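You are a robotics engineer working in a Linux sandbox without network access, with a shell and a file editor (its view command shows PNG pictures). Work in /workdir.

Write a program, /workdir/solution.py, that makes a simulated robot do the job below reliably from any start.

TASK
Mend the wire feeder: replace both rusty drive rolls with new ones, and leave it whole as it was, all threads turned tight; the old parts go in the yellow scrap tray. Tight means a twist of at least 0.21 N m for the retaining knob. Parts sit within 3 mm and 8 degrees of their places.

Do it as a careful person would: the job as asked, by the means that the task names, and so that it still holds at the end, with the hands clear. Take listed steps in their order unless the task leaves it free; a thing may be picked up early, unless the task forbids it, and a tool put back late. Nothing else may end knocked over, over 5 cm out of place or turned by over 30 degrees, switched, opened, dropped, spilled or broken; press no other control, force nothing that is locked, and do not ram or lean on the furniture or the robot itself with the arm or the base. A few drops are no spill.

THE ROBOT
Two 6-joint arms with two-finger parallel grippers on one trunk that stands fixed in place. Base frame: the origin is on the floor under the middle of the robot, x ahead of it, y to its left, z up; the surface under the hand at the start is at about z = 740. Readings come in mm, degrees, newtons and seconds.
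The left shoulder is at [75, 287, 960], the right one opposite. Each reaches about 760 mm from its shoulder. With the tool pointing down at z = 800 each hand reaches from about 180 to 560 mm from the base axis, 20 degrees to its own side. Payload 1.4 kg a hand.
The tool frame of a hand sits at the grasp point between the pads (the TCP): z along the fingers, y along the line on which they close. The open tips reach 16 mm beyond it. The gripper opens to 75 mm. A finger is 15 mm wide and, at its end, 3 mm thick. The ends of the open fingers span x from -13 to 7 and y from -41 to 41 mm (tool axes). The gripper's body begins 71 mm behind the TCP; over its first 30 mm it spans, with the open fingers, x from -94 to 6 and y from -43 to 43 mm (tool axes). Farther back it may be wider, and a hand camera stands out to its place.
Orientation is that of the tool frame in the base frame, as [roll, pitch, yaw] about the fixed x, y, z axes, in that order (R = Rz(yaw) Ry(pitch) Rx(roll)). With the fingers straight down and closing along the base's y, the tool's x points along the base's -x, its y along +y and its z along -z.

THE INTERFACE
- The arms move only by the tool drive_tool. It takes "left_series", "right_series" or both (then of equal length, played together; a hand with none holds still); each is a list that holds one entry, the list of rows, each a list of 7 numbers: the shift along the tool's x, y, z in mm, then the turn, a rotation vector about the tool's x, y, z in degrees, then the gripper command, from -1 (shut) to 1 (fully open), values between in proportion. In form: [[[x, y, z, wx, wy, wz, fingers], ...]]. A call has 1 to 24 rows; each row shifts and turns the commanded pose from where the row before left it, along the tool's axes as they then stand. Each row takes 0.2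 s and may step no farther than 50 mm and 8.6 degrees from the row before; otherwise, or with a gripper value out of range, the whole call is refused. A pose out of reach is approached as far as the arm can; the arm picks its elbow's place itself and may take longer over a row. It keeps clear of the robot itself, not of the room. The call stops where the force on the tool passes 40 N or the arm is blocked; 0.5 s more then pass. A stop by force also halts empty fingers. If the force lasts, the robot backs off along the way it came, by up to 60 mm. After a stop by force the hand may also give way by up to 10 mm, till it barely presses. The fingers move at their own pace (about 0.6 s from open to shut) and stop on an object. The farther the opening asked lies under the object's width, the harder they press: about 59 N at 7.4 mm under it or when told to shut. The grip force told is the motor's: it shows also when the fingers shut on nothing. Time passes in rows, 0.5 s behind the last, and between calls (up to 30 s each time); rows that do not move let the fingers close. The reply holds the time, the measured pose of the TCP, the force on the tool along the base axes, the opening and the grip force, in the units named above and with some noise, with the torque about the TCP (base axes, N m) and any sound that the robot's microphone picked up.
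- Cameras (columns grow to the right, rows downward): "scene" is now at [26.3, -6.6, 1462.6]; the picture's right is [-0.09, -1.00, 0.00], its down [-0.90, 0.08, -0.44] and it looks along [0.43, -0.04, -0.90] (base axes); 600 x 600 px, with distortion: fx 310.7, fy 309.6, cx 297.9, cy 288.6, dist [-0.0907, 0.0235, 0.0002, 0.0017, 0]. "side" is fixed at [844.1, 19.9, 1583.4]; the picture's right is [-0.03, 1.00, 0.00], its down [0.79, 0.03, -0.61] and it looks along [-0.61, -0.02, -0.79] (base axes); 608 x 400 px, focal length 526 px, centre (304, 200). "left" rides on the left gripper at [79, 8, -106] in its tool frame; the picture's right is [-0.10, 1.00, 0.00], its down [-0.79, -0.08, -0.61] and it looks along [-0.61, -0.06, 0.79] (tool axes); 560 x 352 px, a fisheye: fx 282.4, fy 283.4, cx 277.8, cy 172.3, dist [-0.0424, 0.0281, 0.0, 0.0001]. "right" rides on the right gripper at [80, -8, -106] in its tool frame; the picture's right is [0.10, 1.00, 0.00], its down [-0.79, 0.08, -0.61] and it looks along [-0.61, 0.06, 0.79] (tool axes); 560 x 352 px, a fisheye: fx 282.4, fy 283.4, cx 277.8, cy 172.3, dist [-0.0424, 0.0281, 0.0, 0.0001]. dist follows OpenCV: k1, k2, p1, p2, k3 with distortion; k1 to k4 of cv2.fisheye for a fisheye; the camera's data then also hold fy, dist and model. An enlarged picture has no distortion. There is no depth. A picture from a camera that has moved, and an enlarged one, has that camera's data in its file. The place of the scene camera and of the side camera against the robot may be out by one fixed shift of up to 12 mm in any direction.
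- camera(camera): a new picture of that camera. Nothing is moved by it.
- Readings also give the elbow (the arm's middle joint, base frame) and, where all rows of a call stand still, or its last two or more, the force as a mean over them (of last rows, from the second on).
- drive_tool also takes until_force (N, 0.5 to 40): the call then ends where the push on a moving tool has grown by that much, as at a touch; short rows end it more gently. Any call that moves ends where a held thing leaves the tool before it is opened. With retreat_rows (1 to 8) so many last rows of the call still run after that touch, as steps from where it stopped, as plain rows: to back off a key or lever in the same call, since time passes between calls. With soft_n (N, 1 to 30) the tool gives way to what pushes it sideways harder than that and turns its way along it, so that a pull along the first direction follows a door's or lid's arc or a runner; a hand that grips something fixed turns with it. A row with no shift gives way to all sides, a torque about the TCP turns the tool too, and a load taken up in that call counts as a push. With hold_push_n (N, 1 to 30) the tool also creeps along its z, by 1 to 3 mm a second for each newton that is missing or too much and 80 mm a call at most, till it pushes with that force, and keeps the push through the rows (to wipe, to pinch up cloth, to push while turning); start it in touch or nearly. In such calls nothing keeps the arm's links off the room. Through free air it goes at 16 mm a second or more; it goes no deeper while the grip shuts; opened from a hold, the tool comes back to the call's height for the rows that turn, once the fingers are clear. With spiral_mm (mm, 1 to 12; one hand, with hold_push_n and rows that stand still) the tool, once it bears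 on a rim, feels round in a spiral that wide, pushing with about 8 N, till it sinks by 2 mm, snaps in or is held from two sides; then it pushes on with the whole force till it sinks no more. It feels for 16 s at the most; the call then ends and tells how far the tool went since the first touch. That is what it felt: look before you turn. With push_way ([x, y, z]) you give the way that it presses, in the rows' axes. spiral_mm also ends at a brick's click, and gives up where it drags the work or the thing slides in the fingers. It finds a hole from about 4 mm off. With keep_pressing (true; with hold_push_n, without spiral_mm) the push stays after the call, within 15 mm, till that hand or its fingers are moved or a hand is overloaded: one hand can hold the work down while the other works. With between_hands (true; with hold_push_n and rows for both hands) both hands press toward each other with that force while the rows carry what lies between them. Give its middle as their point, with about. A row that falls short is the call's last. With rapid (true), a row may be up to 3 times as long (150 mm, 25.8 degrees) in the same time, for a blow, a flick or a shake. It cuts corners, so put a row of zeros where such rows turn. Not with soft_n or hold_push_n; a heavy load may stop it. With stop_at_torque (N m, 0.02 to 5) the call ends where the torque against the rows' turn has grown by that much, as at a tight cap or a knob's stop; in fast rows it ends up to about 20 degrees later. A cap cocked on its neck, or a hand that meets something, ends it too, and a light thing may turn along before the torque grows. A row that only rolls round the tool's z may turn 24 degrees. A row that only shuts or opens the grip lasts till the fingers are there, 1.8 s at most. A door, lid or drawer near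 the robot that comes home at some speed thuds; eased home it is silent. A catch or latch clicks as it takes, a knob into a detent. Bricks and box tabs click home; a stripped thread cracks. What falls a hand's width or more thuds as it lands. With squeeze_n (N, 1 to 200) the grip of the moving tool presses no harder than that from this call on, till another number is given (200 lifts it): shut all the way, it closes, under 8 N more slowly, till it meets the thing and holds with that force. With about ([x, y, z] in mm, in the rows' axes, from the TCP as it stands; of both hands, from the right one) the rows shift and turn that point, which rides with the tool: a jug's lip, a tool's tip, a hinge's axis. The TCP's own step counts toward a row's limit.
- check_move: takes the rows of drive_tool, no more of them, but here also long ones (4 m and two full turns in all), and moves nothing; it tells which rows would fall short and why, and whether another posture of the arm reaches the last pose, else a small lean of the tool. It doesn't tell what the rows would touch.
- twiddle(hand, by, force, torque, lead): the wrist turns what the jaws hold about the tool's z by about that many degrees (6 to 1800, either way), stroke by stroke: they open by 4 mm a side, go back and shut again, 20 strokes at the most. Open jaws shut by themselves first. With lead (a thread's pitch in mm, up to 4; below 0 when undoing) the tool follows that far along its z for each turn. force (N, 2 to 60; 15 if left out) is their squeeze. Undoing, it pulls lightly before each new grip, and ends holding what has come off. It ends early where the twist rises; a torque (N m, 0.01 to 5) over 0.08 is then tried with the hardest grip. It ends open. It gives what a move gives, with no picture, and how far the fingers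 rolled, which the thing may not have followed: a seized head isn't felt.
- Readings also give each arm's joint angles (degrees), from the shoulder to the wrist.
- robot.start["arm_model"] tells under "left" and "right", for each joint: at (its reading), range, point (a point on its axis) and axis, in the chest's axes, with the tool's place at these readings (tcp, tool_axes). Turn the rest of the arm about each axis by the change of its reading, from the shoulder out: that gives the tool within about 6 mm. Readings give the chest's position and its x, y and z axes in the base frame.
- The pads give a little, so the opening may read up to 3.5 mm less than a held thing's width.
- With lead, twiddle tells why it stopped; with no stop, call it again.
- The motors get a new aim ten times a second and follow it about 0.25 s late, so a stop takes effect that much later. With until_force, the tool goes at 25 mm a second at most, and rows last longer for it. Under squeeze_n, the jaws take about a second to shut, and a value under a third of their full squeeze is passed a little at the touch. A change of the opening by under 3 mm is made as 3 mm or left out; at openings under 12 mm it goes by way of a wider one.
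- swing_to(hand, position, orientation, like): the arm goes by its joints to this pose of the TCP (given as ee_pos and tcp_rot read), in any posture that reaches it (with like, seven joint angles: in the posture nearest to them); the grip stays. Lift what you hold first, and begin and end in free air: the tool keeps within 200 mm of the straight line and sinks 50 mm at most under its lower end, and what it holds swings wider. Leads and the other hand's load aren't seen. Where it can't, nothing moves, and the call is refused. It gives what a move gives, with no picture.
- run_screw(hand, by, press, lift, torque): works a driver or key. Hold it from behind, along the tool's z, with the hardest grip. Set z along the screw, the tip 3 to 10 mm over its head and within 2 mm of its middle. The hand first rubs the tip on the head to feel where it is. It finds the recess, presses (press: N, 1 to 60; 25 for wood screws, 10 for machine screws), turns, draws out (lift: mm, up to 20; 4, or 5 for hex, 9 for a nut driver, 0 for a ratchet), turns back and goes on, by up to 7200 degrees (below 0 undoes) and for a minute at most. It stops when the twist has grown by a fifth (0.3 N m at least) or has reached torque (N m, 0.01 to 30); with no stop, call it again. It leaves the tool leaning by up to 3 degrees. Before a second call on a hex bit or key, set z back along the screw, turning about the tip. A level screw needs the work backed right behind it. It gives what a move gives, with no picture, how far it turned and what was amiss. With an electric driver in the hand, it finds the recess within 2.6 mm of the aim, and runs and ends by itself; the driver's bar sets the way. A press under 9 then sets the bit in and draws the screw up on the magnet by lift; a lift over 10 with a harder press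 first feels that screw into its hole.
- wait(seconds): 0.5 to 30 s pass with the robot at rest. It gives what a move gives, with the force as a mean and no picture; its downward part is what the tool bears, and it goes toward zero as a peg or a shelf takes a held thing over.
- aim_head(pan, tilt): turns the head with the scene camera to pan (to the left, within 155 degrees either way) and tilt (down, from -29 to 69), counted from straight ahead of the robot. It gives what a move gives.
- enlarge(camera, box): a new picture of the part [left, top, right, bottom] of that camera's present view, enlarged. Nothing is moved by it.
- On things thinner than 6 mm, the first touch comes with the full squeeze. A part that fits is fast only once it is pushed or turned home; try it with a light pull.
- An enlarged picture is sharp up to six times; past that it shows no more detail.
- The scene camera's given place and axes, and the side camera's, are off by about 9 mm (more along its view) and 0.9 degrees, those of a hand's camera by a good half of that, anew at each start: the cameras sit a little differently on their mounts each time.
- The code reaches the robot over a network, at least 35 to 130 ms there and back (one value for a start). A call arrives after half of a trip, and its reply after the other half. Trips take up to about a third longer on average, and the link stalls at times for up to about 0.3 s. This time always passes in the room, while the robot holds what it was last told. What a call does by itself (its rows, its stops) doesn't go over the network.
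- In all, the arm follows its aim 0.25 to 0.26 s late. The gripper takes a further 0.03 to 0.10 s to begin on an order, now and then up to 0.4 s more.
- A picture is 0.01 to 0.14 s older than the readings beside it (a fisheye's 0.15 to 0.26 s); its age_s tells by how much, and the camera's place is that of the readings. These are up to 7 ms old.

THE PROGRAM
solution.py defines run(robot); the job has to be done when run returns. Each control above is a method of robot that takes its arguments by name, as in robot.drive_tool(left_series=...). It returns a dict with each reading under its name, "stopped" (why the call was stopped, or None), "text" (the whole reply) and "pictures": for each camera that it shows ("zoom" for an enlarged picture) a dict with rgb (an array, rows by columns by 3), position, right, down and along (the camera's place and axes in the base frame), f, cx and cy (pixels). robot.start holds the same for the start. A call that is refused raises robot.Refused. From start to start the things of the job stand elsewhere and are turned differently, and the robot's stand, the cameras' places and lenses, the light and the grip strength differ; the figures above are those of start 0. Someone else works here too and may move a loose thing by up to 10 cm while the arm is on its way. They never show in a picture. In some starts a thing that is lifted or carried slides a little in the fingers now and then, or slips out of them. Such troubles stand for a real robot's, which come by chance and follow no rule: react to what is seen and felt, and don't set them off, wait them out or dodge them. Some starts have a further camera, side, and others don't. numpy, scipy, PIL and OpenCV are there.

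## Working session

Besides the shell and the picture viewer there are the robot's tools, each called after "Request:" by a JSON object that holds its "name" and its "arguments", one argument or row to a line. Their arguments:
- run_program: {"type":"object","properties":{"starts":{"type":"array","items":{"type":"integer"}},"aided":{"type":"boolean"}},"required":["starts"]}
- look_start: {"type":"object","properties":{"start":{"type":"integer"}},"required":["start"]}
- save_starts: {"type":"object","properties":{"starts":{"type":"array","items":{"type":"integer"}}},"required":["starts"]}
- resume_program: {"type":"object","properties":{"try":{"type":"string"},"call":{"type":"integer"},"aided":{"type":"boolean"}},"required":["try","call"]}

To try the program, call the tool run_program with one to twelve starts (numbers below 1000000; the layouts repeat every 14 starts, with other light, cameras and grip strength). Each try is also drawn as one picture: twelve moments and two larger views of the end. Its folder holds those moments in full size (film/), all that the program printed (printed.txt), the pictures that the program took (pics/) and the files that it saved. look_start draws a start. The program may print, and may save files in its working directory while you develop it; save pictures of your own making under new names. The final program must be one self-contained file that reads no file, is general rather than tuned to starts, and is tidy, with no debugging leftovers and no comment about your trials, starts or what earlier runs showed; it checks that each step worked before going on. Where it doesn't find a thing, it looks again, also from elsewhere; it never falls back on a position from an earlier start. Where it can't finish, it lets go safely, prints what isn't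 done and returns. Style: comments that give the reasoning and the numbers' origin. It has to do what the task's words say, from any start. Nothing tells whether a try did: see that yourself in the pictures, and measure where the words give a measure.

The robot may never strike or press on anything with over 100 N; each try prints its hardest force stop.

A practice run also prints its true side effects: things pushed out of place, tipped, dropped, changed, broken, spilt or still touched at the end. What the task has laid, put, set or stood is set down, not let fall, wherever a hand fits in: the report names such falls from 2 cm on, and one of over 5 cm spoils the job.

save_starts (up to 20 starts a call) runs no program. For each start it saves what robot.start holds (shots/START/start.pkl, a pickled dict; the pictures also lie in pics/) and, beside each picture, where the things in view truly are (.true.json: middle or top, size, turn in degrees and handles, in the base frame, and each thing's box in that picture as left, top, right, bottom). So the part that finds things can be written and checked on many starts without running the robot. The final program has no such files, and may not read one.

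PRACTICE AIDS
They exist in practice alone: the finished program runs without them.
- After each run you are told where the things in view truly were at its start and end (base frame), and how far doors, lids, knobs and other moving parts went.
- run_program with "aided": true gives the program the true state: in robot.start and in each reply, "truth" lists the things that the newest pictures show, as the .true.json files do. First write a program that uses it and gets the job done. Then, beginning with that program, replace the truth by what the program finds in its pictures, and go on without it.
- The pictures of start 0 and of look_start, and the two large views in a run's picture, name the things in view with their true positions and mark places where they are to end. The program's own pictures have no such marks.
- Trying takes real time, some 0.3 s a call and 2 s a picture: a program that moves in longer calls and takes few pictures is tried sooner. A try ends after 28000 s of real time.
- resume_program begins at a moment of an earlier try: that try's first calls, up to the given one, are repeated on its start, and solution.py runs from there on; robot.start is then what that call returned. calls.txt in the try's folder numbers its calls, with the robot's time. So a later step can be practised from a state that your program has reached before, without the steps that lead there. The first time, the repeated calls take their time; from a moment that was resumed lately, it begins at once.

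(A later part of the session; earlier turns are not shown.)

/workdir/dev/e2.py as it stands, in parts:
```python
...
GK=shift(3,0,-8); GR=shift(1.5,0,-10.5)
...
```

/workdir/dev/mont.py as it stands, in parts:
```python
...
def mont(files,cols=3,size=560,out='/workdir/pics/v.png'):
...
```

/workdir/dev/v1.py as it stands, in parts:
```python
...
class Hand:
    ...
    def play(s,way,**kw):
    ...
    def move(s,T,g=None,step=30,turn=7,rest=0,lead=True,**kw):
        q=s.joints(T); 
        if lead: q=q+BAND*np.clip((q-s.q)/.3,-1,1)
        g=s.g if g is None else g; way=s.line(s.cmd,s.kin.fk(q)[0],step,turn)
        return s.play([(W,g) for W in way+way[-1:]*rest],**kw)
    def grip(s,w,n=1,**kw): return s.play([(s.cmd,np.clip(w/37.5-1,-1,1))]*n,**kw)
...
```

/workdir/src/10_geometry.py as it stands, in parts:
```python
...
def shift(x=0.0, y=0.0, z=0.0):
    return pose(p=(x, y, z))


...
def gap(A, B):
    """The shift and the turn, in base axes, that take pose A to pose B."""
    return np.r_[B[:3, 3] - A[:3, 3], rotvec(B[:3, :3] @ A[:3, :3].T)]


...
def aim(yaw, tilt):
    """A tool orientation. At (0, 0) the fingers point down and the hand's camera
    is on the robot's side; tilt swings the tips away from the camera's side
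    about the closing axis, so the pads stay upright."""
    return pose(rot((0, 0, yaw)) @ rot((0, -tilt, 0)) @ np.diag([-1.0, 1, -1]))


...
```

```bash
cd /workdir; cat dev/trk.py; cat dev/e2.py; cat dev/mk1.sh dev/lib.py dev/mont.py
```

```text
import numpy as np, cv2
from scipy.spatial.transform import Rotation as Rot
np.set_printoptions(precision=2,suppress=True,linewidth=200)
def Rv(v): return Rot.from_rotvec(np.radians(v)).as_matrix()
def rv(R): return np.degrees(Rot.from_matrix(R).as_rotvec())
def Rz(d): return Rv([0,0,d])
def pose(R=np.eye(3),p=(0,0,0)):
    T=np.eye(4); T[:3,:3]=R; T[:3,3]=p; return T
inv=np.linalg.inv
def app(T,P): return np.asarray(P,float)@T[:3,:3].T+T[:3,3]
class View:
    def __init__(s,pic):
        s.rgb=np.asarray(pic['rgb']); s.f=pic['f']; s.c=np.array([pic['cx'],pic['cy']])-0.5
        U,_,Vt=np.linalg.svd(np.array([pic['right'],pic['down'],pic['along']],float).T)
        s.T=pose(U@Vt,pic['position']); im=cv2.GaussianBlur(s.rgb.astype(np.float32),(0,0),0.8)
        s.ch=[im[...,1],im[...,0]-im[...,1],im[...,0]]; s.h,s.w=im.shape[:2]
    def px(s,Q): return s.c+s.f*Q[...,:2]/np.maximum(Q[...,2:],1)
def circle(x,y,r,n=48):
    a=np.arange(n)*2*np.pi/n; return np.c_[x+r*np.cos(a),y+r*np.sin(a)]
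def rect(x0,x1,y0,y1): return np.array([[x0,y0],[x1,y0],[x1,y1],[x0,y1]],float)
def gear(x,y,n,r0,r1,w0,w1,ph):
    a=np.radians(ph)+2*np.pi/n*(np.arange(n)[:,None]+np.array([-w0,-w1,w1,w0])/2).ravel(); r=np.tile([r0,r1,r1,r0],n)
    return np.c_[x+r*np.cos(a),y+r*np.sin(a)]
DARK,RED,PLATE,STEEL,RUST,OTHER,HOLE,KNOB=1,2,3,4,5,6,7,8
M0=dict(pF=-51.6,pB=95,py=104.2,pz=797,pz0=793,pinx=-21.5,pr0=15.7,pr1=18.7,pw0=.6,pw1=.3,pph=0,gz0=798,gz1=805,gr0=22,gr1=25,gw0=.6,gw1=.3,gphL=7.5,gphR=7.5,
  cx0=15,cx1=26,cy=3.7,cz=822,sx0=14,sx1=27,sy0=87,sy1=101,vx=49,vy=88,vr=4.5,vz=811,vz0=809,ix=77.5,iy=51.3,iz=821.6,rr=20,rz=823,hr=4.1,kz=847)
def feeder(m,rolls=(RUST,RUST),knobs=(1,1)):
    P=[(rect(-60,100,-122,122),740,m['pz0'],RED),(rect(m['pF'],m['pB'],-m['py'],m['py']),m['pz0'],m['pz'],PLATE),
       (gear(m['pinx'],0,18,m['pr0'],m['pr1'],m['pw0'],m['pw1'],m['pph']),m['gz0'],m['gz1'],DARK),(rect(m['cx0'],m['cx1'],-m['cy'],m['cy']),m['pz'],m['cz'],DARK),
       (rect(18,23,-8.5,8.5),814,m['cz']-1,OTHER)]
    for k,g in enumerate((1,-1)):
        P+=[(gear(0,34*g,24,m['gr0'],m['gr1'],m['gw0'],m['gw1'],m['gph'+'LR'[k]]),m['gz0'],m['gz1'],DARK),
            (rect(m['sx0'],m['sx1'],*sorted([g*m['sy0'],g*m['sy1']])),m['pz'],m['cz'],DARK),(rect(18,23,*sorted([g*79,g*109])),814,m['cz']-1,OTHER),
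            (circle(m['vx'],g*m['vy'],9,8),m['pz'],m['vz0'],OTHER2),(circle(m['vx'],g*m['vy'],m['vr'],12),m['vz0'],m['vz'],DARK),(circle(m['ix'],g*m['iy'],16.5),800,m['iz'],OTHER)]
        if rolls[k]: P+=[(circle(0,34*g,m['rr']),811,m['rz'],rolls[k])]
        if knobs[k]: P+=[(circle(0,34*g,15.5),823,m['kz'],KNOB),(circle(0,34*g,m['hr'],24),m['kz'],m['kz']+.01,HOLE)]
    return P
def fingers(w):
    out=[]
    for g in (1,-1):
        out.append(np.array([(x,g*(w/2+y),z) for x0,x1,y1,z in ((-13,9,5,18),(-30,14,16,-20)) for x in (x0,x1) for y in (-2,y1)]))
        out.append(np.array([(x,g*(w/2+y),z) for x0,x1,y1,z in ((-30,14,16,-20),(-70,16,36,-72)) for x in (x0,x1) for y in (-2,y1)]))
    return out
def labels(view,T,parts,hulls=()):
    "T: model -> camera"
    lab=np.zeros((view.h,view.w),np.uint8); eye=inv(T)[:3,3]
    q=lambda P:np.clip(view.px(P)*8,-1e6,1e6).round().astype(np.int32)
    for poly,z0,z1,mat in sorted(parts,key=lambda p:(p[2],-np.linalg.norm(p[0].mean(0)-eye[:2]))):
        lo,hi=(q(app(T,np.c_[poly,np.full(len(poly),z)])) for z in (z0,z1))
        for quad in np.stack([lo,np.roll(lo,-1,0),np.roll(hi,-1,0),hi],1): cv2.fillConvexPoly(lab,quad,mat,shift=3)
        cv2.fillPoly(lab,[hi],mat,shift=3)
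    for H in hulls: cv2.fillConvexPoly(lab,cv2.convexHull(q(H)),OTHER,shift=3)
    return lab
def outline(parts,eye,counts=None):
    "points, tangents (outside is to the right seen from above), material"
    P=[];D=[];M=[];C=[]
    for i,(poly,z0,z1,mat) in enumerate(parts):
        if mat in (OTHER,RED,KNOB,OTHER2): C.append(None); continue
        d=np.roll(poly,-1,0)-poly
        if counts is None:
            face=(d[:,1]*(eye[0]-poly[:,0])-d[:,0]*(eye[1]-poly[:,1]))>0; n=np.maximum(1,np.round(np.linalg.norm(d,axis=1)/2.5)).astype(int)
        else: face,n=counts[i]
        C.append((face,n))
        k=np.repeat(np.arange(len(poly)),n); t=np.concatenate([(np.arange(j)+.5)/j for j in n])
        P.append(np.c_[poly[k]+t[:,None]*d[k],np.where(face[k],z0,z1)]); D.append(np.c_[d[k],np.zeros(len(k))]); M.append(np.full(len(k),mat))
        if len(poly)==4 and z1-z0>10:
            for j in np.nonzero(face!=np.roll(face,1))[0]:
                zz=np.linspace(z0+2,z1-2,8); P.append(np.c_[np.tile(poly[j],(8,1)),zz]); D.append(np.tile([0,0,-1. if face[j] else 1.],(8,1))); M.append(np.full(8,mat))
    D=np.vstack(D)
    return np.vstack(P),D/np.linalg.norm(D,axis=1)[:,None],np.concatenate(M),C
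def normals(view,T,P,D):
    u=view.px(app(T,P)); t=view.px(app(T,P+.1*D))-u; t/=np.maximum(np.linalg.norm(t,axis=1),1e-9)[:,None]
    return u,np.c_[-t[:,1],t[:,0]]
def at(img,u): 
    return cv2.remap(img,u[...,0].astype(np.float32),u[...,1].astype(np.float32),cv2.INTER_LINEAR if img.dtype!=np.uint8 else cv2.INTER_NEAREST,borderMode=cv2.BORDER_REPLICATE)
def search(view,u,n,chan,sign,R):
    s=np.arange(-R-1.5,R+1.6,.5); g=np.zeros((len(u),len(s)-4),np.float32)
    for c in np.unique(chan):
        k=chan==c; pr=at(view.ch[c],u[k,None]+s[None,:,None]*n[k,None]); g[k]=(pr[:,4:]-pr[:,:-4])/2*sign[k,None]
    s=s[2:-2]; i=1+np.argmax((g*(1-.3*(s/R)**2))[:,1:-1],1); j=np.arange(len(u))
    a,b,c=g[j,i-1],g[j,i],g[j,i+1]; ok=(b>=a-.3)&(b>=c-.3)&(b>2.5)
    return s[i]+.25*np.clip((c-a)/np.maximum(2*b-a-c,1e-6),-2,2),b*ok
# (inside, outside) -> channel, sign of the step going outward
OTHER2=9
STEP={(DARK,OTHER2):(0,1),(DARK,PLATE):(0,1),(PLATE,RED):(1,1),(RUST,PLATE):(1,-1),(RUST,DARK):(1,-1),(HOLE,KNOB):(0,1)}
def matches(view,T,parts,hulls,R):
    P,D,M,C=outline(parts,inv(T)[:3,3]); u,n=normals(view,T,P,D); lab=labels(view,T,parts,hulls)
    li,lo,lo2=(at(lab,(u+k*n)[None])[0] for k in (-1.5,2,3.5))
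    chan=np.zeros(len(P),int); sign=np.zeros(len(P))
    for (a,b),(c,s) in STEP.items():
        k=(M==a)&(li==a)&(lo==b)&(lo2==b); chan[k]=c; sign[k]=s
    k=np.nonzero((sign!=0)&(u>4).all(1)&(u<[view.w-5,view.h-5]).all(1))[0]
    d,st=search(view,u[k],n[k],chan[k],sign[k],R)
    return dict(k=k,P=P[k],n=n[k],v=u[k]+d[:,None]*n[k],st=st,C=C,chan=chan[k],M=M[k])
def step(view,T,m,sig,prior=None):
    for it in range(4):
        Q=app(T,m['P']); c=Q.mean(0); r=((m['v']-view.px(Q))*m['n']).sum(1)
        G=view.f/Q[:,2:]*np.c_[m['n'],-(m['n']*Q[:,:2]).sum(1)/Q[:,2]]
        J=np.c_[G,np.cross(Q-c,G)*np.pi/180]; w=(m['st']>0)/(1+(r/sig)**2)**2
        x=np.linalg.solve(J.T@(w[:,None]*J)+np.diag([.01]*3+[.1]*3)*sig**2,J.T@(w*r))
        T=pose(Rv(x[3:]),c+x[:3]-Rv(x[3:])@c)@T
    return T,r
def coarse(view,T,parts,hulls):
    k=4; sm=cv2.resize(view.rgb.astype(np.float32),None,fx=1/k,fy=1/k,interpolation=cv2.INTER_AREA)
    red=np.clip((sm[...,0]-sm[...,1])/(sm[...,0]+sm[...,1]+10)*2,0,1); lum=sm.max(2); blue=np.clip((sm[...,2]-sm[...,0])/(sm.sum(2)+10)*8,0,1)
    lvl=np.percentile(lum[(red<.15)&(blue<.4)],75); dark=np.clip((.75-lum/lvl)*4,0,1)*(1-red)
    grey=np.clip(1-dark-red-blue,0,1)
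    hl=cv2.resize(labels(view,T,[],hulls),None,fx=1/k,fy=1/k,interpolation=cv2.INTER_NEAREST)==0
    pad=24; best=(-1e9,T); c=app(T,[0,0,810])
    F=[cv2.copyMakeBorder(((f-.25)*hl).astype(np.float32),pad,pad,pad,pad,cv2.BORDER_CONSTANT) for f in (dark,red,grey)]
    for sc in (.92,1,1.08):
      for a in (-4,0,4):
        Rr=Rv(a*c/np.linalg.norm(c)); T1=pose(Rr,c*(sc-1))@T
        lab=cv2.resize(labels(view,T1,parts),None,fx=1/k,fy=1/k,interpolation=cv2.INTER_NEAREST)
        S=sum(w*cv2.matchTemplate(f,(lab==m).astype(np.float32),cv2.TM_CCORR) for f,m,w in zip(F,(DARK,RED,PLATE),(3,1,1)))/np.sqrt((lab>0).sum())
        _,s,_,loc=cv2.minMaxLoc(S)
        if s>best[0]:
            c1=app(T1,[0,0,810]); u=view.px(c1)+k*(np.array(loc)-pad); ray=np.r_[(u-view.c)/view.f,1]
            best=(s,pose(np.eye(3),ray*np.linalg.norm(c1)/np.linalg.norm(ray)-c1)@T1)
    return best[1]
def track(view,T,parts,hulls,Rs=(14,10,7,5,3,2,2)):
    for R in Rs:
        m=matches(view,T,parts,hulls,R); T,r=step(view,T,m,max(R/2.5,.8))
    good=(m['st']>0)&(abs(r)<1)
    return T,m,r,good
def draw(view,T,m,r,k=1):
    im=cv2.resize(view.rgb[...,::-1],None,fx=k,fy=k,interpolation=cv2.INTER_CUBIC).copy()
    for u,e,s in zip(view.px(app(T,m['P'])),r,m['st']):
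        cv2.circle(im,tuple(((u+.5)*k*8-4).round().astype(int)),8,(0,255,0) if abs(e)<1 and s>0 else (255,0,255),-1,cv2.LINE_AA,3)
    return im
def run(robot):
  try: go(robot)
  finally: dump()
GK=shift(3,0,-8); GR=shift(1.5,0,-10.5)
def arc(L,K,a0,a1,z0,z1,tilt,g):
    n=int(np.ceil(abs(a1-a0)/8)); return [(L.kin.fk(L.joints(K@shift(z=z0+(z1-z0)*i/n)@aim(a0+(a1-a0)*i/n,tilt)@GK))[0],g) for i in range(1,n+1)]
def go(robot):
    c=np.mean([k['centre'] for k in things(robot.start,'retaining knob')],0); Tf=shift(c[0],c[1],0)
    L=Hand(robot,'left'); L.move(shift(300,330,1000)@aim(0,0)); L.move(shift(300,330,880)@aim(20,0)); L.calibrate()
    L.move(shift(300,330,930)@aim(0,0),g=.2)
    rolls=[RUST,RUST]; knobs=[1,1]
    for k,g,tilt in ((0,1,10),(1,-1,20)):
        K=Tf@shift(0,34*g,0); A=aim(-22.5,tilt)
        L.move(K@shift(z=900)@A@GK,g=.2); L.fix(Tf,feeder(M,rolls,knobs),wide=True); L.move(K@shift(z=865)@A@GK); L.fix(Tf,feeder(M,rolls,knobs))
        z=840; a0,a1=-22.5-67.5,-22.5+67.5
        L.play(arc(L,K,-22.5,a0,865,860,tilt,.1))
        for i in range(24):
            L.move(K@shift(z=z)@aim(a0,tilt)@GK,lead=False); p0=(L.now@inv(GK))[:3,3]-K[:3,3]
            r=L.play([(L.cmd,-1)]+arc(L,K,a0,a1,z,z+7,tilt,-1),squeeze_n=25); p1=(L.now@inv(GK))[:3,3]-K[:3,3]
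            w=L.w;F=L.F;tq=L.tq; lag=gap(L.read,L.cmd)
            t=zoom(robot,'left',[0,0,1],100).truth if i%2 or i>12 else None
            print(i,p0,p1,'w',w,L.gf,F,tq,lag,tr(t,'retaining knob')[k] if t else '')
            if p1[2]-p0[2]>3.5 and i>8:
                L.move(K@shift(z=z+14)@aim(a1,tilt)@GK); p2=(L.now@inv(GK))[2,3]; print('  pull',p2,L.F)
                if p2>z+8: break
            z+=1.25*135/360
            L.play([(L.cmd,.1)]+arc(L,K,a1,a0,z,z,tilt,.1))
        L.move(K@shift(z=875)@aim(a1,tilt)@GK); L.move(K@shift(z=875)@A@GK); knobs[k]=0
        v=L.view((0,0,5),100,'heldknob'); print(tr(v.truth,'retaining knob'),(L.now@inv(GK))[:3,3]); L.fix(Tf,feeder(M,rolls,knobs),tag='heldknob')
        P=Tf@shift(-30,74*g,0)
        L.move(P@shift(z=875)@A@GK); L.move(P@shift(z=822)@A@GK,step=15); L.show('abv'); L.move(P@shift(z=810)@A@GK,step=4); L.show('dn'); L.grip(44); L.move(P@shift(z=875)@A@GK)
        v=L.view((20,0,60),100,'parked'); print(tr(v.truth,'retaining knob'))
        L.move(K@shift(z=875)@A@GR,g=.45); L.move(K@shift(z=845)@A@GR); L.view((10,0,35),80,'stud'); L.fix(Tf,feeder(M,rolls,knobs),tag='stud')
        L.move(K@shift(z=817)@A@GR,step=10); L.settle(K@shift(z=817)@A@GR,1); L.grip(0); L.show('roll')
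        for z in (825,835,850,880): L.move(K@shift(z=z)@A@GR,step=5); L.show('lift')
        rolls[k]=0; v=L.view((0,0,5),120,'heldroll'); print(tr(v.truth,'rusty drive roll'),(L.now@inv(GR))[:3,3])
        P=shift(300+80*k,300+40*k,0); L.move(P@shift(z=880)@aim(0,tilt)@GR); L.move(P@shift(z=760)@aim(0,tilt)@GR); L.move(P@shift(z=742)@aim(0,tilt)@GR,step=5); L.show('dn'); L.grip(55); L.move(P@shift(z=880)@aim(0,tilt)@GR)
    dump()
    for g,z,yaw,tilt in ((1,850,0,10),(1,860,-40,0),(1,850,40,10),(-1,850,0,20),(-1,850,-70,10),(-1,860,30,30),(-1,880,-20,-5)):
        K=Tf@shift(0,34*g,0); L.move(K@shift(z=880)@aim(yaw,tilt),g=1); L.move(K@shift(z=z+10)@aim(yaw,tilt))
        L.fix(Tf,feeder(M,rolls,knobs),tag='bare',size=220); L.view(apply(inv(L.now)@K,[0,0,815]),90,'shaft'); L.move(K@shift(z=880)@aim(yaw,tilt))
#!/bin/bash
cd /workdir; (cat src/10_geometry.py dev/v1.py; sed -n '/^def gear/,$p' dev/trk.py; cat $1) > solution.py
import sys,os,glob; sys.path.insert(0,'/workdir/dev')
from mont import mont
src=open('/workdir/src/10_geometry.py').read()+open('/workdir/dev/v1.py').read(); t=open('/workdir/dev/trk.py').read(); exec(src+t[t.index('def gear'):])
#!/usr/bin/env python3
# usage: mont.py cols size files...
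import sys,cv2,numpy as np,os
def mont(files,cols=3,size=560,out='/workdir/pics/v.png'):
    ims=[]
    for f in files:
        im=cv2.imread(f) if isinstance(f,str) else f
        k=size/max(im.shape[:2]); im=cv2.resize(im,None,fx=k,fy=k,interpolation=cv2.INTER_AREA if k<1 else cv2.INTER_CUBIC)
        c=np.zeros((size,size,3),np.uint8); c[:im.shape[0],:im.shape[1]]=im[:size,:size]
        if isinstance(f,str): cv2.putText(c,os.path.basename(f)[:-4],(4,14),0,0.5,(0,255,255),1)
        ims.append(c)
    while len(ims)%cols: ims.append(np.zeros((size,size,3),np.uint8))
    cv2.imwrite(out,np.vstack([np.hstack(ims[i:i+cols]) for i in range(0,len(ims),cols)]))
if __name__=='__main__': mont(sys.argv[3:],int(sys.argv[1]),int(sys.argv[2]))
```

```bash
cd /workdir; cat runs/009_start9/printed.txt | cut -c1-260; head -60 runs/009_start9/calls.txt | cut -c1-220; ls runs/009_start9 runs/009_start9/pics | head -40
```

```text
mount left [ 0.21  2.32  2.12  0.2  -0.21  0.04] 0.9409282700421941
   fix  426 0.81 [ 0.12 -1.58  1.38 -0.41 -1.42 -4.16]
   fix  359 0.79 [-1.69 -0.87  0.19  0.08 -0.19 -0.24]
0 [  1.32   1.2  843.25] [ -2.1   -1.16 842.02] w 28.7 22.8 [ 0.3 -1.1 -3.4] [ 0.1  -0.02 -0.01] [ 2.11  1.14  4.94  0.09 -0.33  0.88] 
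1 [  0.19   1.76 839.64] [ -2.19  -0.32 839.75] w 28.7 21.6 [-1.3  1.1 -0.2] [-0.12 -0.09 -0.08] [ 2.21  0.34  7.71 -0.27 -0.14  0.47] ([345.0, 134.0, 836.0], 177.0, 0)
2 [  0.23   2.58 838.43] [ -3.02  -1.03 838.42] w 28.7 22.1 [-2.2 -0.3 -2.9] [-0.13 -0.14 -0.04] [ 3.02  1.04  9.48 -0.11 -0.41  0.65] 
3 [ -0.93   2.59 837.59] [ -3.55  -1.65 838.31] w 28.5 22.5 [-0.4  0.1 -4.9] [-0.09  0.07 -0.04] [ 3.52  1.64 10.04  0.11 -0.47  0.57] ([345.0, 134.0, 837.0], 84.0, 0)
4 [ -1.33   3.1  837.87] [ -3.49  -1.45 838.14] w 28.3 22.2 [-0.1  0.1 -0.9] [ 0.09  0.2  -0.02] [ 3.52  1.44 10.71  0.01 -0.13  0.7 ] 
5 [ -2.1    4.24 836.85] [ -4.34  -1.97 838.7 ] w 28.1 22.4 [ 1.   0.1 -1.2] [ 0.12  0.16 -0.05] [ 4.32  1.94 10.58  0.24 -0.46  0.78] ([345.0, 134.0, 838.0], -10.0, 0)
6 [ -1.4    3.28 839.02] [ -3.29  -1.15 839.63] w 27.9 20.9 [-0.3 -0.6 -2.8] [ 0.14  0.17 -0.08] [ 3.32  1.14 10.15  0.08 -0.19  0.7 ] 
7 [ -2.95   3.31 837.97] [ -3.69  -1.36 838.52] w 27.7 22.1 [-0.2 -1.9 -2.6] [ 0.07  0.1  -0.03] [ 3.72  1.33 11.72  0.16 -0.26  0.8 ] ([345.0, 134.0, 839.0], -104.0, 0)
8 [ -3.35   3.31 837.26] [ -2.92  -0.67 838.17] w 27.4 21.2 [ 0.2 -1.6 -0.4] [ 0.1   0.08 -0.04] [ 3.02  0.63 12.59  0.13  0.16  0.85] 
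9 [ -2.58   4.32 837.29] [ -3.14  -1.48 838.66] w 27.0 20.5 [ 1.1 -2.5 -0.9] [ 0.25  0.13 -0.05] [ 3.23  1.43 12.56  0.2   0.1   0.95] ([345.0, 134.0, 840.0], 159.0, 0)
10 [ -1.47   4.   837.72] [ -4.08  -1.37 838.34] w 26.8 21.9 [ 1.5 -3.3 -0.5] [ 0.24  0.22 -0.08] [ 4.13  1.33 13.33  0.21 -0.04  0.73] 
11 [ -2.35   4.44 837.29] [ -4.98  -1.97 837.74] w 26.8 22.0 [ 0.1 -0.8 -4.3] [ 0.09  0.08 -0.03] [ 5.03  1.93 14.4   0.15 -0.12  1.02] ([345.0, 134.0, 841.0], 66.0, 0)
12 [ -4.17   5.4  836.92] [ -5.27  -2.53 837.61] w 27.0 22.5 [ 0.4 -3.1 -0.8] [ 0.2   0.33 -0.07] [ 5.33  2.43 14.96  0.78 -0.15  1.18] 
13 [ -3.45   5.36 838.88] [ -4.99  -2.31 839.12] w 27.0 21.4 [ 1.  -1.5 -4.9] [ 0.15  0.35 -0.07] [ 5.03  2.23 13.93  0.71 -0.08  0.88] ([345.0, 134.0, 841.0], -25.0, 0)
14 [ -4.08   4.14 838.  ] [ -4.36  -1.81 838.95] w 26.8 21.6 [ 1.9 -2.6  0.2] [ 0.16  0.19 -0.07] [ 4.43  1.73 14.6   0.69  0.2   0.61] ([345.0, 134.0, 842.0], 110.0, 0)
15 [ -5.6    5.98 837.63] [ -5.38  -2.64 838.22] w 27.0 21.9 [-0.1 -0.9 -5.5] [ 0.11  0.15 -0.07] [ 5.44  2.53 15.77  0.92 -0.    0.91] ([345.0, 134.0, 842.0], -115.0, 0)
16 [ -4.85   6.3  837.64] [ -9.31   3.51 841.95] w 26.8 21.2 [-0.1 -0.7 -0.9] [-0.03 -0.01  0.  ] [ 9.34 -3.37 12.44 -0.22 -0.84  0.58] ([341.0, 141.0, 846.0], 20.0, 0)
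  pull 853.2040365264221 [-0.4 -0.9 -0.9]
17 [ -5.26   5.75 840.2 ] [ -7.9    2.76 844.25] w 0.0 45.2 [-0.6 -0.8 -0.9] [-0.01  0.03 -0.02] [ 7.94 -2.67 10.61  0.13 -0.75  0.73] ([278.0, 258.0, 752.0], 166.0, 180)
  pull 852.8056074596828 [ 0.   1.2 -0.6]
18 [ -4.84   5.73 840.64] [ -8.58   4.4  843.36] w 0.0 32.4 [ 0.8  0.  -1.2] [ 0.04 -0.03 -0.03] [ 8.64 -4.27 11.98 -0.09 -0.69  0.42] ([278.0, 258.0, 752.0], 166.0, 180)
19 [ -4.42   5.64 840.75] [ -8.06   3.98 843.38] w 0.0 30.8 [ 1.  -1.1 -0.2] [ 0.04 -0.02 -0.06] [ 8.14 -3.87 12.45 -0.03 -0.48  0.55] ([278.0, 258.0, 752.0], 166.0, 180)
20 [ -6.64   6.17 839.31] [ -8.36   5.01 843.86] w 0.0 44.9 [-0.7  0.6 -0.8] [ 0.01 -0.03 -0.01] [ 8.44 -4.88 12.42 -0.09 -0.69  0.52] ([278.0, 258.0, 752.0], 166.0, 180)
  pull 852.8434174203885 [ 0.2 -0.1 -1. ]
21 [ -5.21   6.83 840.06] [-10.87   4.93 842.06] w 0.0 29.9 [-0.1  0.2 -1. ] [-0.02  0.    0.02] [10.94 -4.78 14.69 -0.16 -0.63  0.52] ([278.0, 258.0, 752.0], 166.0, 180)
22 [ -4.37   5.94 840.89] [ -8.44   5.   843.19] w 0.0 44.9 [ 0.1  0.8 -1.2] [ 0.02 -0.02 -0.01] [ 8.55 -4.88 14.05 -0.04 -0.34  0.27] ([278.0, 258.0, 752.0], 166.0, 180)
23 [ -7.04   6.78 840.1 ] [ -9.14   4.39 842.78] w 0.0 44.5 [ 0.3  0.8 -0.7] [-0.01  0.   -0.03] [ 9.25 -4.28 14.92  0.03 -0.41  0.57] ([278.0, 258.0, 752.0], 166.0, 180)
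[([278.0, 258.0, 752.0], 166.0, 180), ([345.0, 66.0, 835.0], -90.0, 0)] [339.65 139.12 864.2 ]
   fix heldknob 352 0.52 [0.98 0.85 0.19 0.23 1.17 0.61]
abv      t=275.3 now [302.   181.72 817.46] cmd-read [ 5.77 -5.84  7.69 -0.08  0.38  0.23] F [-0.1  0.5  0. ] T [ 0.01  0.01 -0.01] w 41.2 0.1 
dn       t=276.5 now [302.89 181.4  814.96] cmd-read [ 8.48 -6.98  0.58 -0.48 -0.12  0.1 ] F [-2.7  1.5  9.5] T [-0.13  0.1  -0.03] w 41.2 0.1 
[([278.0, 258.0, 752.0], 166.0, 180), ([345.0, 66.0, 835.0], -90.0, 0)]
   fix stud 298 0.7 [-0.18  0.4  -0.8  -0.25 -1.72 -0.27]
   settle 7 [ 5.44 -4.05  4.66  0.14  0.07 -0.04]
roll     t=290.0 now [336.4  138.91 822.51] cmd-read [ 6.32 -2.16  2.16  0.93  0.35  0.02] F [-1.7  0.1  5.4] T [ 0.12 -0.05 -0.01] w 39.3 19.9 
lift     t=291.2 now [336.4  139.12 823.01] cmd-read [ 7.53 -5.08 15.56 -0.07 -0.57 -0.07] F [ 0.5 -0.9 -2.7] T [ 0.03  0.05 -0.03] w 39.3 22.9 
lift     t=292.4 now [335.47 138.33 831.6 ] cmd-read [ 8.69 -4.58 18.29 -0.1  -0.81  0.05] F [ 0.6 -0.6 -0.7] T [-0.01  0.    0.  ] w 39.3 23.2 
lift     t=293.7 now [332.5  141.71 846.1 ] cmd-read [11.95 -6.98 18.72 -0.49 -1.64 -0.1 ] F [ 0.3 -0.6 -1. ] T [-0.02 -0.01  0.02] w 39.3 22.9 
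lift     t=295.7 now [332.91 139.92 876.91] cmd-read [10.52 -5.92 17.99 -0.48 -1.54 -0.06] F [ 0.2  1.1 -1.4] T [ 0.02  0.01 -0.04] w 39.3 22.7 
[([342.0, 136.0, 870.0], -90.0, 1), ([345.0, 66.0, 817.0], -90.0, 0)] [335.82 138.69 866.78]
dn       t=300.5 now [286.55 304.54 754.88] cmd-read [11.48 -5.32 -4.66 -0.17 -1.16  0.14] F [-4.2  0.3 27.8] T [ 0.04  0.1  -0.08] w 39.1 22.6 
   fix  317 0.68 [ 0.6  -0.17 -0.42  0.22  0.59 -0.12]
   fix  302 0.63 [-0.57  0.77  0.21  0.15  0.02  0.11]
0 [ -5.2    3.88 833.25] [ -2.21   0.75 835.57] w 28.9 22.3 [ 0.8 -0.3  0.1] [ 0.   -0.04 -0.02] [ 2.32 -0.83 11.49  0.96  0.85  0.23] 
1 [ -4.78   7.89 830.87] [ -6.64  -2.95 835.14] w 28.3 21.0 [ 0.1  0.1 -3. ] [ 0.04  0.08 -0.03] [ 6.62  2.77 12.26  2.02 -0.06  0.41] 
2 [ -5.93   7.68 832.24] [ -5.91  -2.04 835.55] w 28.5 21.8 [-0.3 -1.3 -1.7] [ 0.18  0.14 -0.07] [ 5.92  1.87 12.33  1.94 -0.    0.52] 
3 [ -5.9    8.92 831.82] [ -6.73  -2.55 835.43] w 28.3 20.5 [-1.6 -1.4 -3.2] [-0.04  0.03 -0.06] [ 6.72  2.37 12.9   2.09 -0.13  0.51] 
4 [ -6.94   8.47 832.97] [ -5.68  -1.52 835.48] w 28.3 22.1 [ 0.5 -0.6 -2.6] [ 0.24  0.16 -0.09] [ 5.72  1.37 13.37  1.72  0.19  0.62] 
5 [ -7.16   8.88 833.32] [ -5.95  -1.87 835.39] w 27.7 21.3 [-0.3 -0.7 -3.4] [ 0.08  0.05 -0.1 ] [ 6.02  1.67 13.94  2.18  0.42  0.68] 
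6 [ -7.42   9.51 832.92] [ -5.13  -1.23 835.9 ] w 27.0 21.7 [-0.3 -1.8 -2.9] [ 0.24  0.09 -0.06] [ 5.22  1.07 13.91  1.7   0.33  0.85] 
7 [ -6.77   8.57 833.44] [ -5.14  -0.42 835.9 ] w 27.0 22.2 [ 1.6 -1.3 -3.4] [ 0.36  0.36 -0.09] [ 5.22  0.27 14.38  1.76  0.4   0.59] 
8 [ -8.01   7.55 833.65] [ -4.92  -0.55 835.79] w 27.0 22.1 [ 0.3 -2.1 -2.9] [ 0.26  0.24 -0.08] [ 5.02  0.37 14.95  1.98  0.34  0.82] 
9 [ -7.7    8.02 834.3 ] [ -5.27  -1.17 835.95] w 27.0 22.3 [-0.3 -1.  -3.8] [ 0.03 -0.07 -0.08] [ 5.32  0.97 15.22  2.28  0.08  0.61] 
10 [ -6.78   9.34 833.86] [ -6.25  -1.8  836.14] w 26.8 22.6 [ 1.6 -2.6 -4.8] [ 0.23  0.17 -0.05] [ 6.32  1.57 15.49  2.49  0.02  0.94] 
11 [ -7.36   9.23 834.71] [ -5.72  -1.82 837.16] w 27.0 22.0 [ 1.8 -3.9 -3.6] [ 0.3   0.4  -0.09] [ 5.82  1.57 14.96  2.54  0.22  1.11] 
12 [ -6.68   9.64 834.56] [ -6.45  -2.12 836.44] w 26.8 22.0 [ 0.1 -2.7 -4.7] [ 0.28  0.33 -0.12] [ 6.52  1.87 16.13  2.63  0.02  0.97] 
13 [ -6.74  10.66 834.85] [ -6.51  -1.91 836.91] w 26.8 22.3 [ 0.  -3.1 -3.9] [ 0.11  0.05 -0.08] [ 6.52  1.67 16.1   2.72 -0.17  0.54] 
14 [ -7.33  11.46 835.87] [ -7.69  -3.38 838.28] w 26.8 22.6 [ 1.5 -4.5 -4.3] [ 0.33  0.35 -0.11] [ 7.72  3.07 15.17  3.28 -0.3   1.12] 
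15 [ -7.65   9.85 835.78] [ -6.88  -2.56 838.38] w 27.0 22.7 [ 2.6 -4.5 -3.3] [ 0.41  0.54 -0.08] [ 6.92  2.27 15.54  3.15 -0.3   0.99] 
16 [ -7.    12.25 836.81] [ -7.04  13.05 843.27] w 26.4 21.3 [-0.7  1.2 -1.2] [-0.01  0.02 -0.04] [  7.22 -12.93  11.21   0.23  -0.14   0.29] 
  pull 846.6361392810576 [-0.6  0.5 -1.2]
17 [ -6.63  11.66 837.45] [ -6.06  13.96 844.86] w 0.0 44.5 [-1.3  1.   0.6] [ 0.02  0.   -0.03] [  6.22 -13.83  10.08   0.37  -0.13  -0.18] 
  pull 848.4482962922544 [-0.5  1.2  0.8]
18 [ -6.73  12.26 838.14] [ -5.85  13.65 845.17] w 0.0 30.3 [-0.7  1.1  0.7] [ 0.03  0.   -0.01] [  6.02 -13.53  10.25   0.35   0.01  -0.14] 
  pull 848.5434370656124 [-1.   1.4 -0.1]
19 [ -5.82  12.34 837.98] [ -5.19  14.34 845.48] w 0.0 4.8 [-0.5  1.6  0.5] [ 0.   -0.01 -0.01] [  5.42 -14.23  10.41   0.35   0.01   0.26] 
  pull 849.6643149412415 [-0.5  0.6 -0.5]
20 [-27.95  21.82 837.75] [ -5.39  14.75 845.87] w 0.0 38.4 [-0.6  2.1 -0.3] [ 0.    0.02 -0.03] [  5.62 -14.63  10.48   0.35   0.01   0.16] 
  pull 849.9403032082478 [-0.9  0.6  0. ]
21 [ -7.65  14.49 838.58] [ -4.39  15.15 845.78] w 0.0 0.1 [0.3 0.7 0.2] [-0.02  0.06  0.04] [  4.62 -15.03  11.05   0.35   0.01   0.06] 
  pull 850.5527758229946 [0.  1.1 0.3]
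22 [-28.12  23.26 837.72] [ -5.17  15.15 846.49] w 0.0 44.7 [-1.2  0.4  0.1] [-0.03  0.    0.02] [  5.42 -15.03  10.82   0.34   0.14   0.19] 
  pull 850.6628807329346 [-1.8  2.   0.1]
23 [ -6.8   14.37 839.34] [ -5.8   16.67 846.35] w 0.0 41.1 [-0.8  0.1  0.5] [ 0.01 -0.01 -0.03] [  6.02 -16.53  11.39   0.37  -0.13  -0.08] 
  pull 851.1467216785924 [-0.4  0.8 -0.4]
[] [340.06  80.7  863.18]
   fix heldknob 294 0.55 [-0.71 -1.78 -0.09  0.06 -0.62 -0.19]
abv      t=580.1 now [306.23  41.77 835.5 ] cmd-read [  1.27 -11.95 -12.31   0.56   1.09   0.18] F [-4.8  1.7 16.1] T [ 0.27 -0.23  0.15] w 40.9 0.1 
dn       t=581.2 now [306.02  41.46 834.52] cmd-read [  3.36 -16.1  -20.44  -0.52   1.29   0.22] F [-6.2  2.9 21.9] T [ 0.38 -0.33  0.19] w 40.9 0.5 
[]
   fix stud 279 0.51 [ 1.12  1.2  -0.39 -0.45  0.16 -0.01]
   settle 7 [ -0.22 -13.52 -20.7   -0.83   2.11  -0.  ]
STOP stopped in row 1 (left hand): the force on the tool passed its limit at 40 N (the readings are from after the stop); the commanded pose is now the measured one
roll     t=596.6 now [350.05  88.19 831.29] cmd-read [-11.5  -24.61  -7.15  -2.61   4.65  -0.9 ] F [0.3 0.9 1. ] T [ 0.01  0.02 -0.01] w 0.0 0.0 stopped in row 1 (left hand): the force on the tool passed its limit at 40 N (the readings are from after the stop)
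lift     t=597.6 now [348.39  89.72 832.8 ] cmd-read [ -9.25 -23.63  -0.66  -2.53   4.08  -0.7 ] F [0.2 0.6 0.2] T [ 0.02 -0.02 -0.01] w 0.0 0.0 
lift     t=598.7 now [345.51  90.63 840.71] cmd-read [ -6.3  -24.58   1.38  -2.93   3.48  -0.64] F [-0.1 -0.8 -0.9] T [ 0.   -0.01  0.03] w 0.0 0.1 
lift     t=600.2 now [344.3   90.74 855.76] cmd-read [ -5.02 -24.74   1.35  -2.88   3.36  -0.7 ] F [-1.3  0.1 -0.3] T [-0.01  0.   -0.01] w 0.0 0.1 
lift     t=602.3 now [343.71  86.93 893.68] cmd-read [ -3.15 -22.08   1.4   -2.96   3.05  -0.62] F [ 1.  -0.3 -1.2] T [ 0.02 -0.02 -0.03] w 0.0 0.0 
[] [348.92  85.42 884.56]
dn       t=608.3 now [386.4  363.86 770.13] cmd-read [-13.14 -26.2  -21.7   -2.5    4.26  -0.45] F [ 0.9 -0.5  0. ] T [ 0.    0.03 -0.02] w 0.0 0.0 
   fix bare 205 0.49 [-0.5  -1.62  0.94  0.46  0.3   0.15]
   fix bare 253 0.58 [ 0.64  1.36 -0.58 -0.87 -0.06  0.05]
   fix bare 195 0.44 [-2.61 -0.63  2.48 -0.69 -0.3  -0.3 ]
   fix bare 198 0.19 [-1.23  3.07 -0.01 -1.46 -1.09 -1.64]
   fix bare 274 0.14 [ 4.6   0.19 -2.78 -0.19  2.52  0.33]
   fix bare 190 0.23 [ 0.07 -0.63 -1.1   0.75 -0.49 -0.63]
   fix bare 280 0.41 [-0.49 -2.52 -0.51  1.66 -1.1   2.  ]
1 1.0 s drive_tool
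2 2.5 s drive_tool
3 3.7 s drive_tool
4 3.8 s enlarge
5 5.1 s drive_tool
6 5.2 s enlarge
7 6.6 s drive_tool
8 8.7 s drive_tool
9 8.7 s enlarge
10 9.8 s drive_tool
11 9.8 s enlarge
12 12.3 s drive_tool
13 13.1 s drive_tool
14 17.8 s drive_tool
15 22.2 s drive_tool
16 23.0 s drive_tool
17 28.1 s drive_tool
18 28.1 s enlarge
19 32.5 s drive_tool
20 33.3 s drive_tool
21 38.2 s drive_tool
22 42.6 s drive_tool
23 43.3 s drive_tool
24 48.1 s drive_tool
25 48.4 s enlarge
26 52.9 s drive_tool
27 53.7 s drive_tool
28 58.7 s drive_tool
29 63.1 s drive_tool
30 63.8 s drive_tool
31 68.8 s drive_tool
32 68.9 s enlarge
33 73.3 s drive_tool
34 74.0 s drive_tool
35 79.0 s drive_tool
36 83.2 s drive_tool
37 84.0 s drive_tool
38 89.0 s drive_tool
39 89.0 s enlarge
40 93.4 s drive_tool
41 94.2 s drive_tool
42 99.2 s drive_tool
43 103.5 s drive_tool
44 104.3 s drive_tool
45 109.3 s drive_tool
46 109.4 s enlarge
47 113.8 s drive_tool
48 114.5 s drive_tool
49 119.5 s drive_tool
50 123.9 s drive_tool
51 124.7 s drive_tool
52 129.7 s drive_tool
53 129.7 s enlarge
54 133.9 s drive_tool
55 134.7 s drive_tool
56 139.7 s drive_tool
57 144.0 s drive_tool
58 144.8 s drive_tool
59 149.8 s drive_tool
60 149.8 s enlarge
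runs/009_start9:
calls.txt
film
film.png
log.pkl
pics
printed.txt
solution.py

runs/009_start9/pics:
000_left.json
000_left.png
000_right.json
000_right.png
000_scene.json
000_scene.png
000_side.json
000_side.png
004_zoom.json
004_zoom.png
007_zoom.json
007_zoom.png
010_zoom.json
010_zoom.png
012_zoom.json
012_zoom.png
023_zoom.json
023_zoom.png
033_zoom.json
033_zoom.png
043_zoom.json
043_zoom.png
053_zoom.json
053_zoom.png
063_zoom.json
063_zoom.png
072_zoom.json
072_zoom.png
081_zoom.json
081_zoom.png
```

```bash
cd /workdir/dev; cat > t4.py <<'E'
from lib import *
L=pickle.load(open('../runs/009_start9/log.pkl','rb'))
for i,l in enumerate(L): print(i,l['tag'],l['now'][:3,3],l['w'],round(l['pic']['f']))
ims=[np.ascontiguousarray(np.asarray(l['pic']['rgb'])[...,::-1]) for l in L]
idx=[i for i,l in enumerate(L) if l['tag'] in('stud','heldroll','shaft')]
print(idx)
mont([ims[i] for i in (5,6,7,17,19,21)],3,560)
E
python3 t4.py
```

```text
0  [338.72 133.92 906.08] 45.0 464
1  [339.13 134.52 871.68] 45.0 464
2 heldknob [335.62 140.74 871.56] 41.2 1556
3 heldknob [336.6  141.59 871.75] 41.2 464
4 parked [304.17 182.37 870.96] 44.3 1474
5 stud [332.68 141.36 842.08] 54.1 1913
6 stud [332.5  141.76 841.28] 54.1 464
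7 heldroll [332.91 139.92 876.91] 39.3 1288
8  [332.05  74.72 892.63] 44.3 464
9  [332.38  73.55 858.75] 44.3 464
10 heldknob [334.96  82.8  869.71] 40.9 1556
11 heldknob [334.25  81.02 869.61] 40.9 464
12 parked [305.33  40.78 871.79] 43.9 1474
13 stud [338.87  80.2  849.86] 54.0 1913
14 stud [339.99  81.4  849.47] 54.0 464
15 heldroll [343.71  86.93 893.68] 0.0 1288
16 bare [353.58 150.68 871.82] 75.0 629
17 shaft [353.58 150.68 871.82] 75.0 1621
18 bare [354.57 154.36 879.29] 75.0 629
19 shaft [354.57 154.36 879.29] 75.0 1659
20 bare [351.61 152.86 873.84] 75.0 629
21 shaft [351.61 152.86 873.84] 75.0 1614
22 bare [351.13  87.09 868.07] 75.0 629
23 shaft [351.13  87.09 868.07] 75.0 1602
24 bare [357.88  82.16 865.52] 75.0 629
25 shaft [357.88  82.16 865.52] 75.0 1680
26 bare [351.51  84.45 874.66] 75.0 629
27 shaft [351.51  84.45 874.66] 75.0 1556
28 bare [348.83  84.4  890.78] 75.0 629
29 shaft [348.83  84.4  890.78] 75.0 1657
[5, 6, 7, 13, 14, 15, 17, 19, 21, 23, 25, 27, 29]
```

View /workdir/pics/v.png

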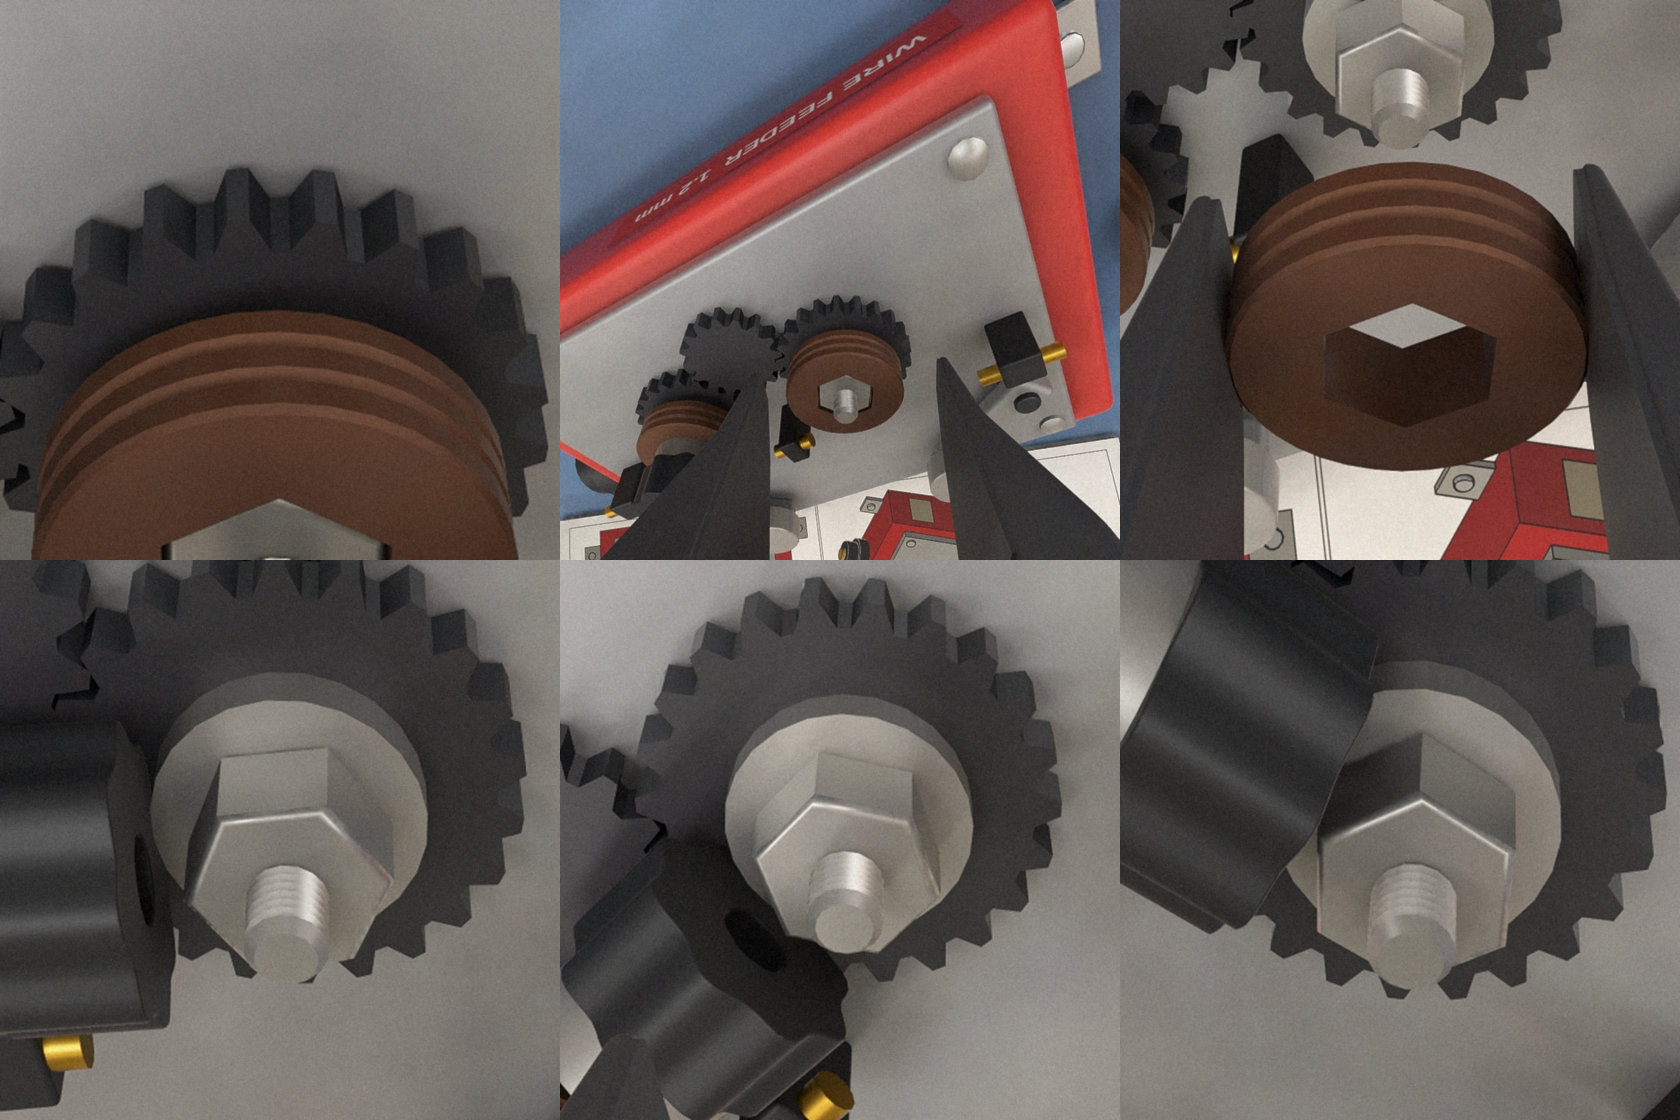

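```bash
cd /workdir; cat > dev/e3.py <<'E'
def run(robot):
    L=Hand(robot,'left'); K=shift(350,250,0); GK=shift(3,0,-8)
    P=lambda a,z=900,t=10:K@shift(z=z)@aim(a,t)@GK
    def ref(tag):
        L.move(shift(10,10,10)@P(-90),lead=False); r=L.move(P(-90),lead=False,rest=1); print(tag,round(r['time'],1),gap(L.read,L.cmd))
    def arc(a0,a1,z0,z1,g,st=8,**kw):
        n=int(np.ceil(abs(a1-a0)/st)); return L.play([(P(a0+(a1-a0)*i/n,z0+(z1-z0)*i/n),g) for i in range(1,n+1)],**kw)
    ref('0'); ref('0'); print(L.r['text'])
    for i in range(4): arc(-90,45,900,900,1); arc(45,-90,900,900,1)
    ref('arcs')
    for i in range(4): arc(-90,45,900,907,1); arc(45,-90,900,900,1)
    ref('arcs+z')
    for i in range(4): L.grip(0,squeeze_n=25); L.grip(40)
    ref('grips')
    for i in range(4): L.play([(L.cmd,-1)],squeeze_n=25); arc(-90,45,900,907,-1); L.grip(40); arc(45,-90,900,900,.1)
    ref('both')
    for i in range(4):
        t=L.r['time']; arc(-90,90,900,900,.1,25,rapid=True); print(L.r['time']-t,gap(L.read,L.cmd),L.r['stopped']); arc(90,-90,900,900,.1,25,rapid=True)
    ref('rapid')
    print(robot.check_move(left_series=[[[0,0,0,0,0,0,0]]])['text'])
    print(robot.check_move(left_series=[[[0,0,0,0,0,0,0],[-500,0,0,0,0,0,0]]]))
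E
dev/mk1.sh dev/e3.py
```

```text
(no output)
```

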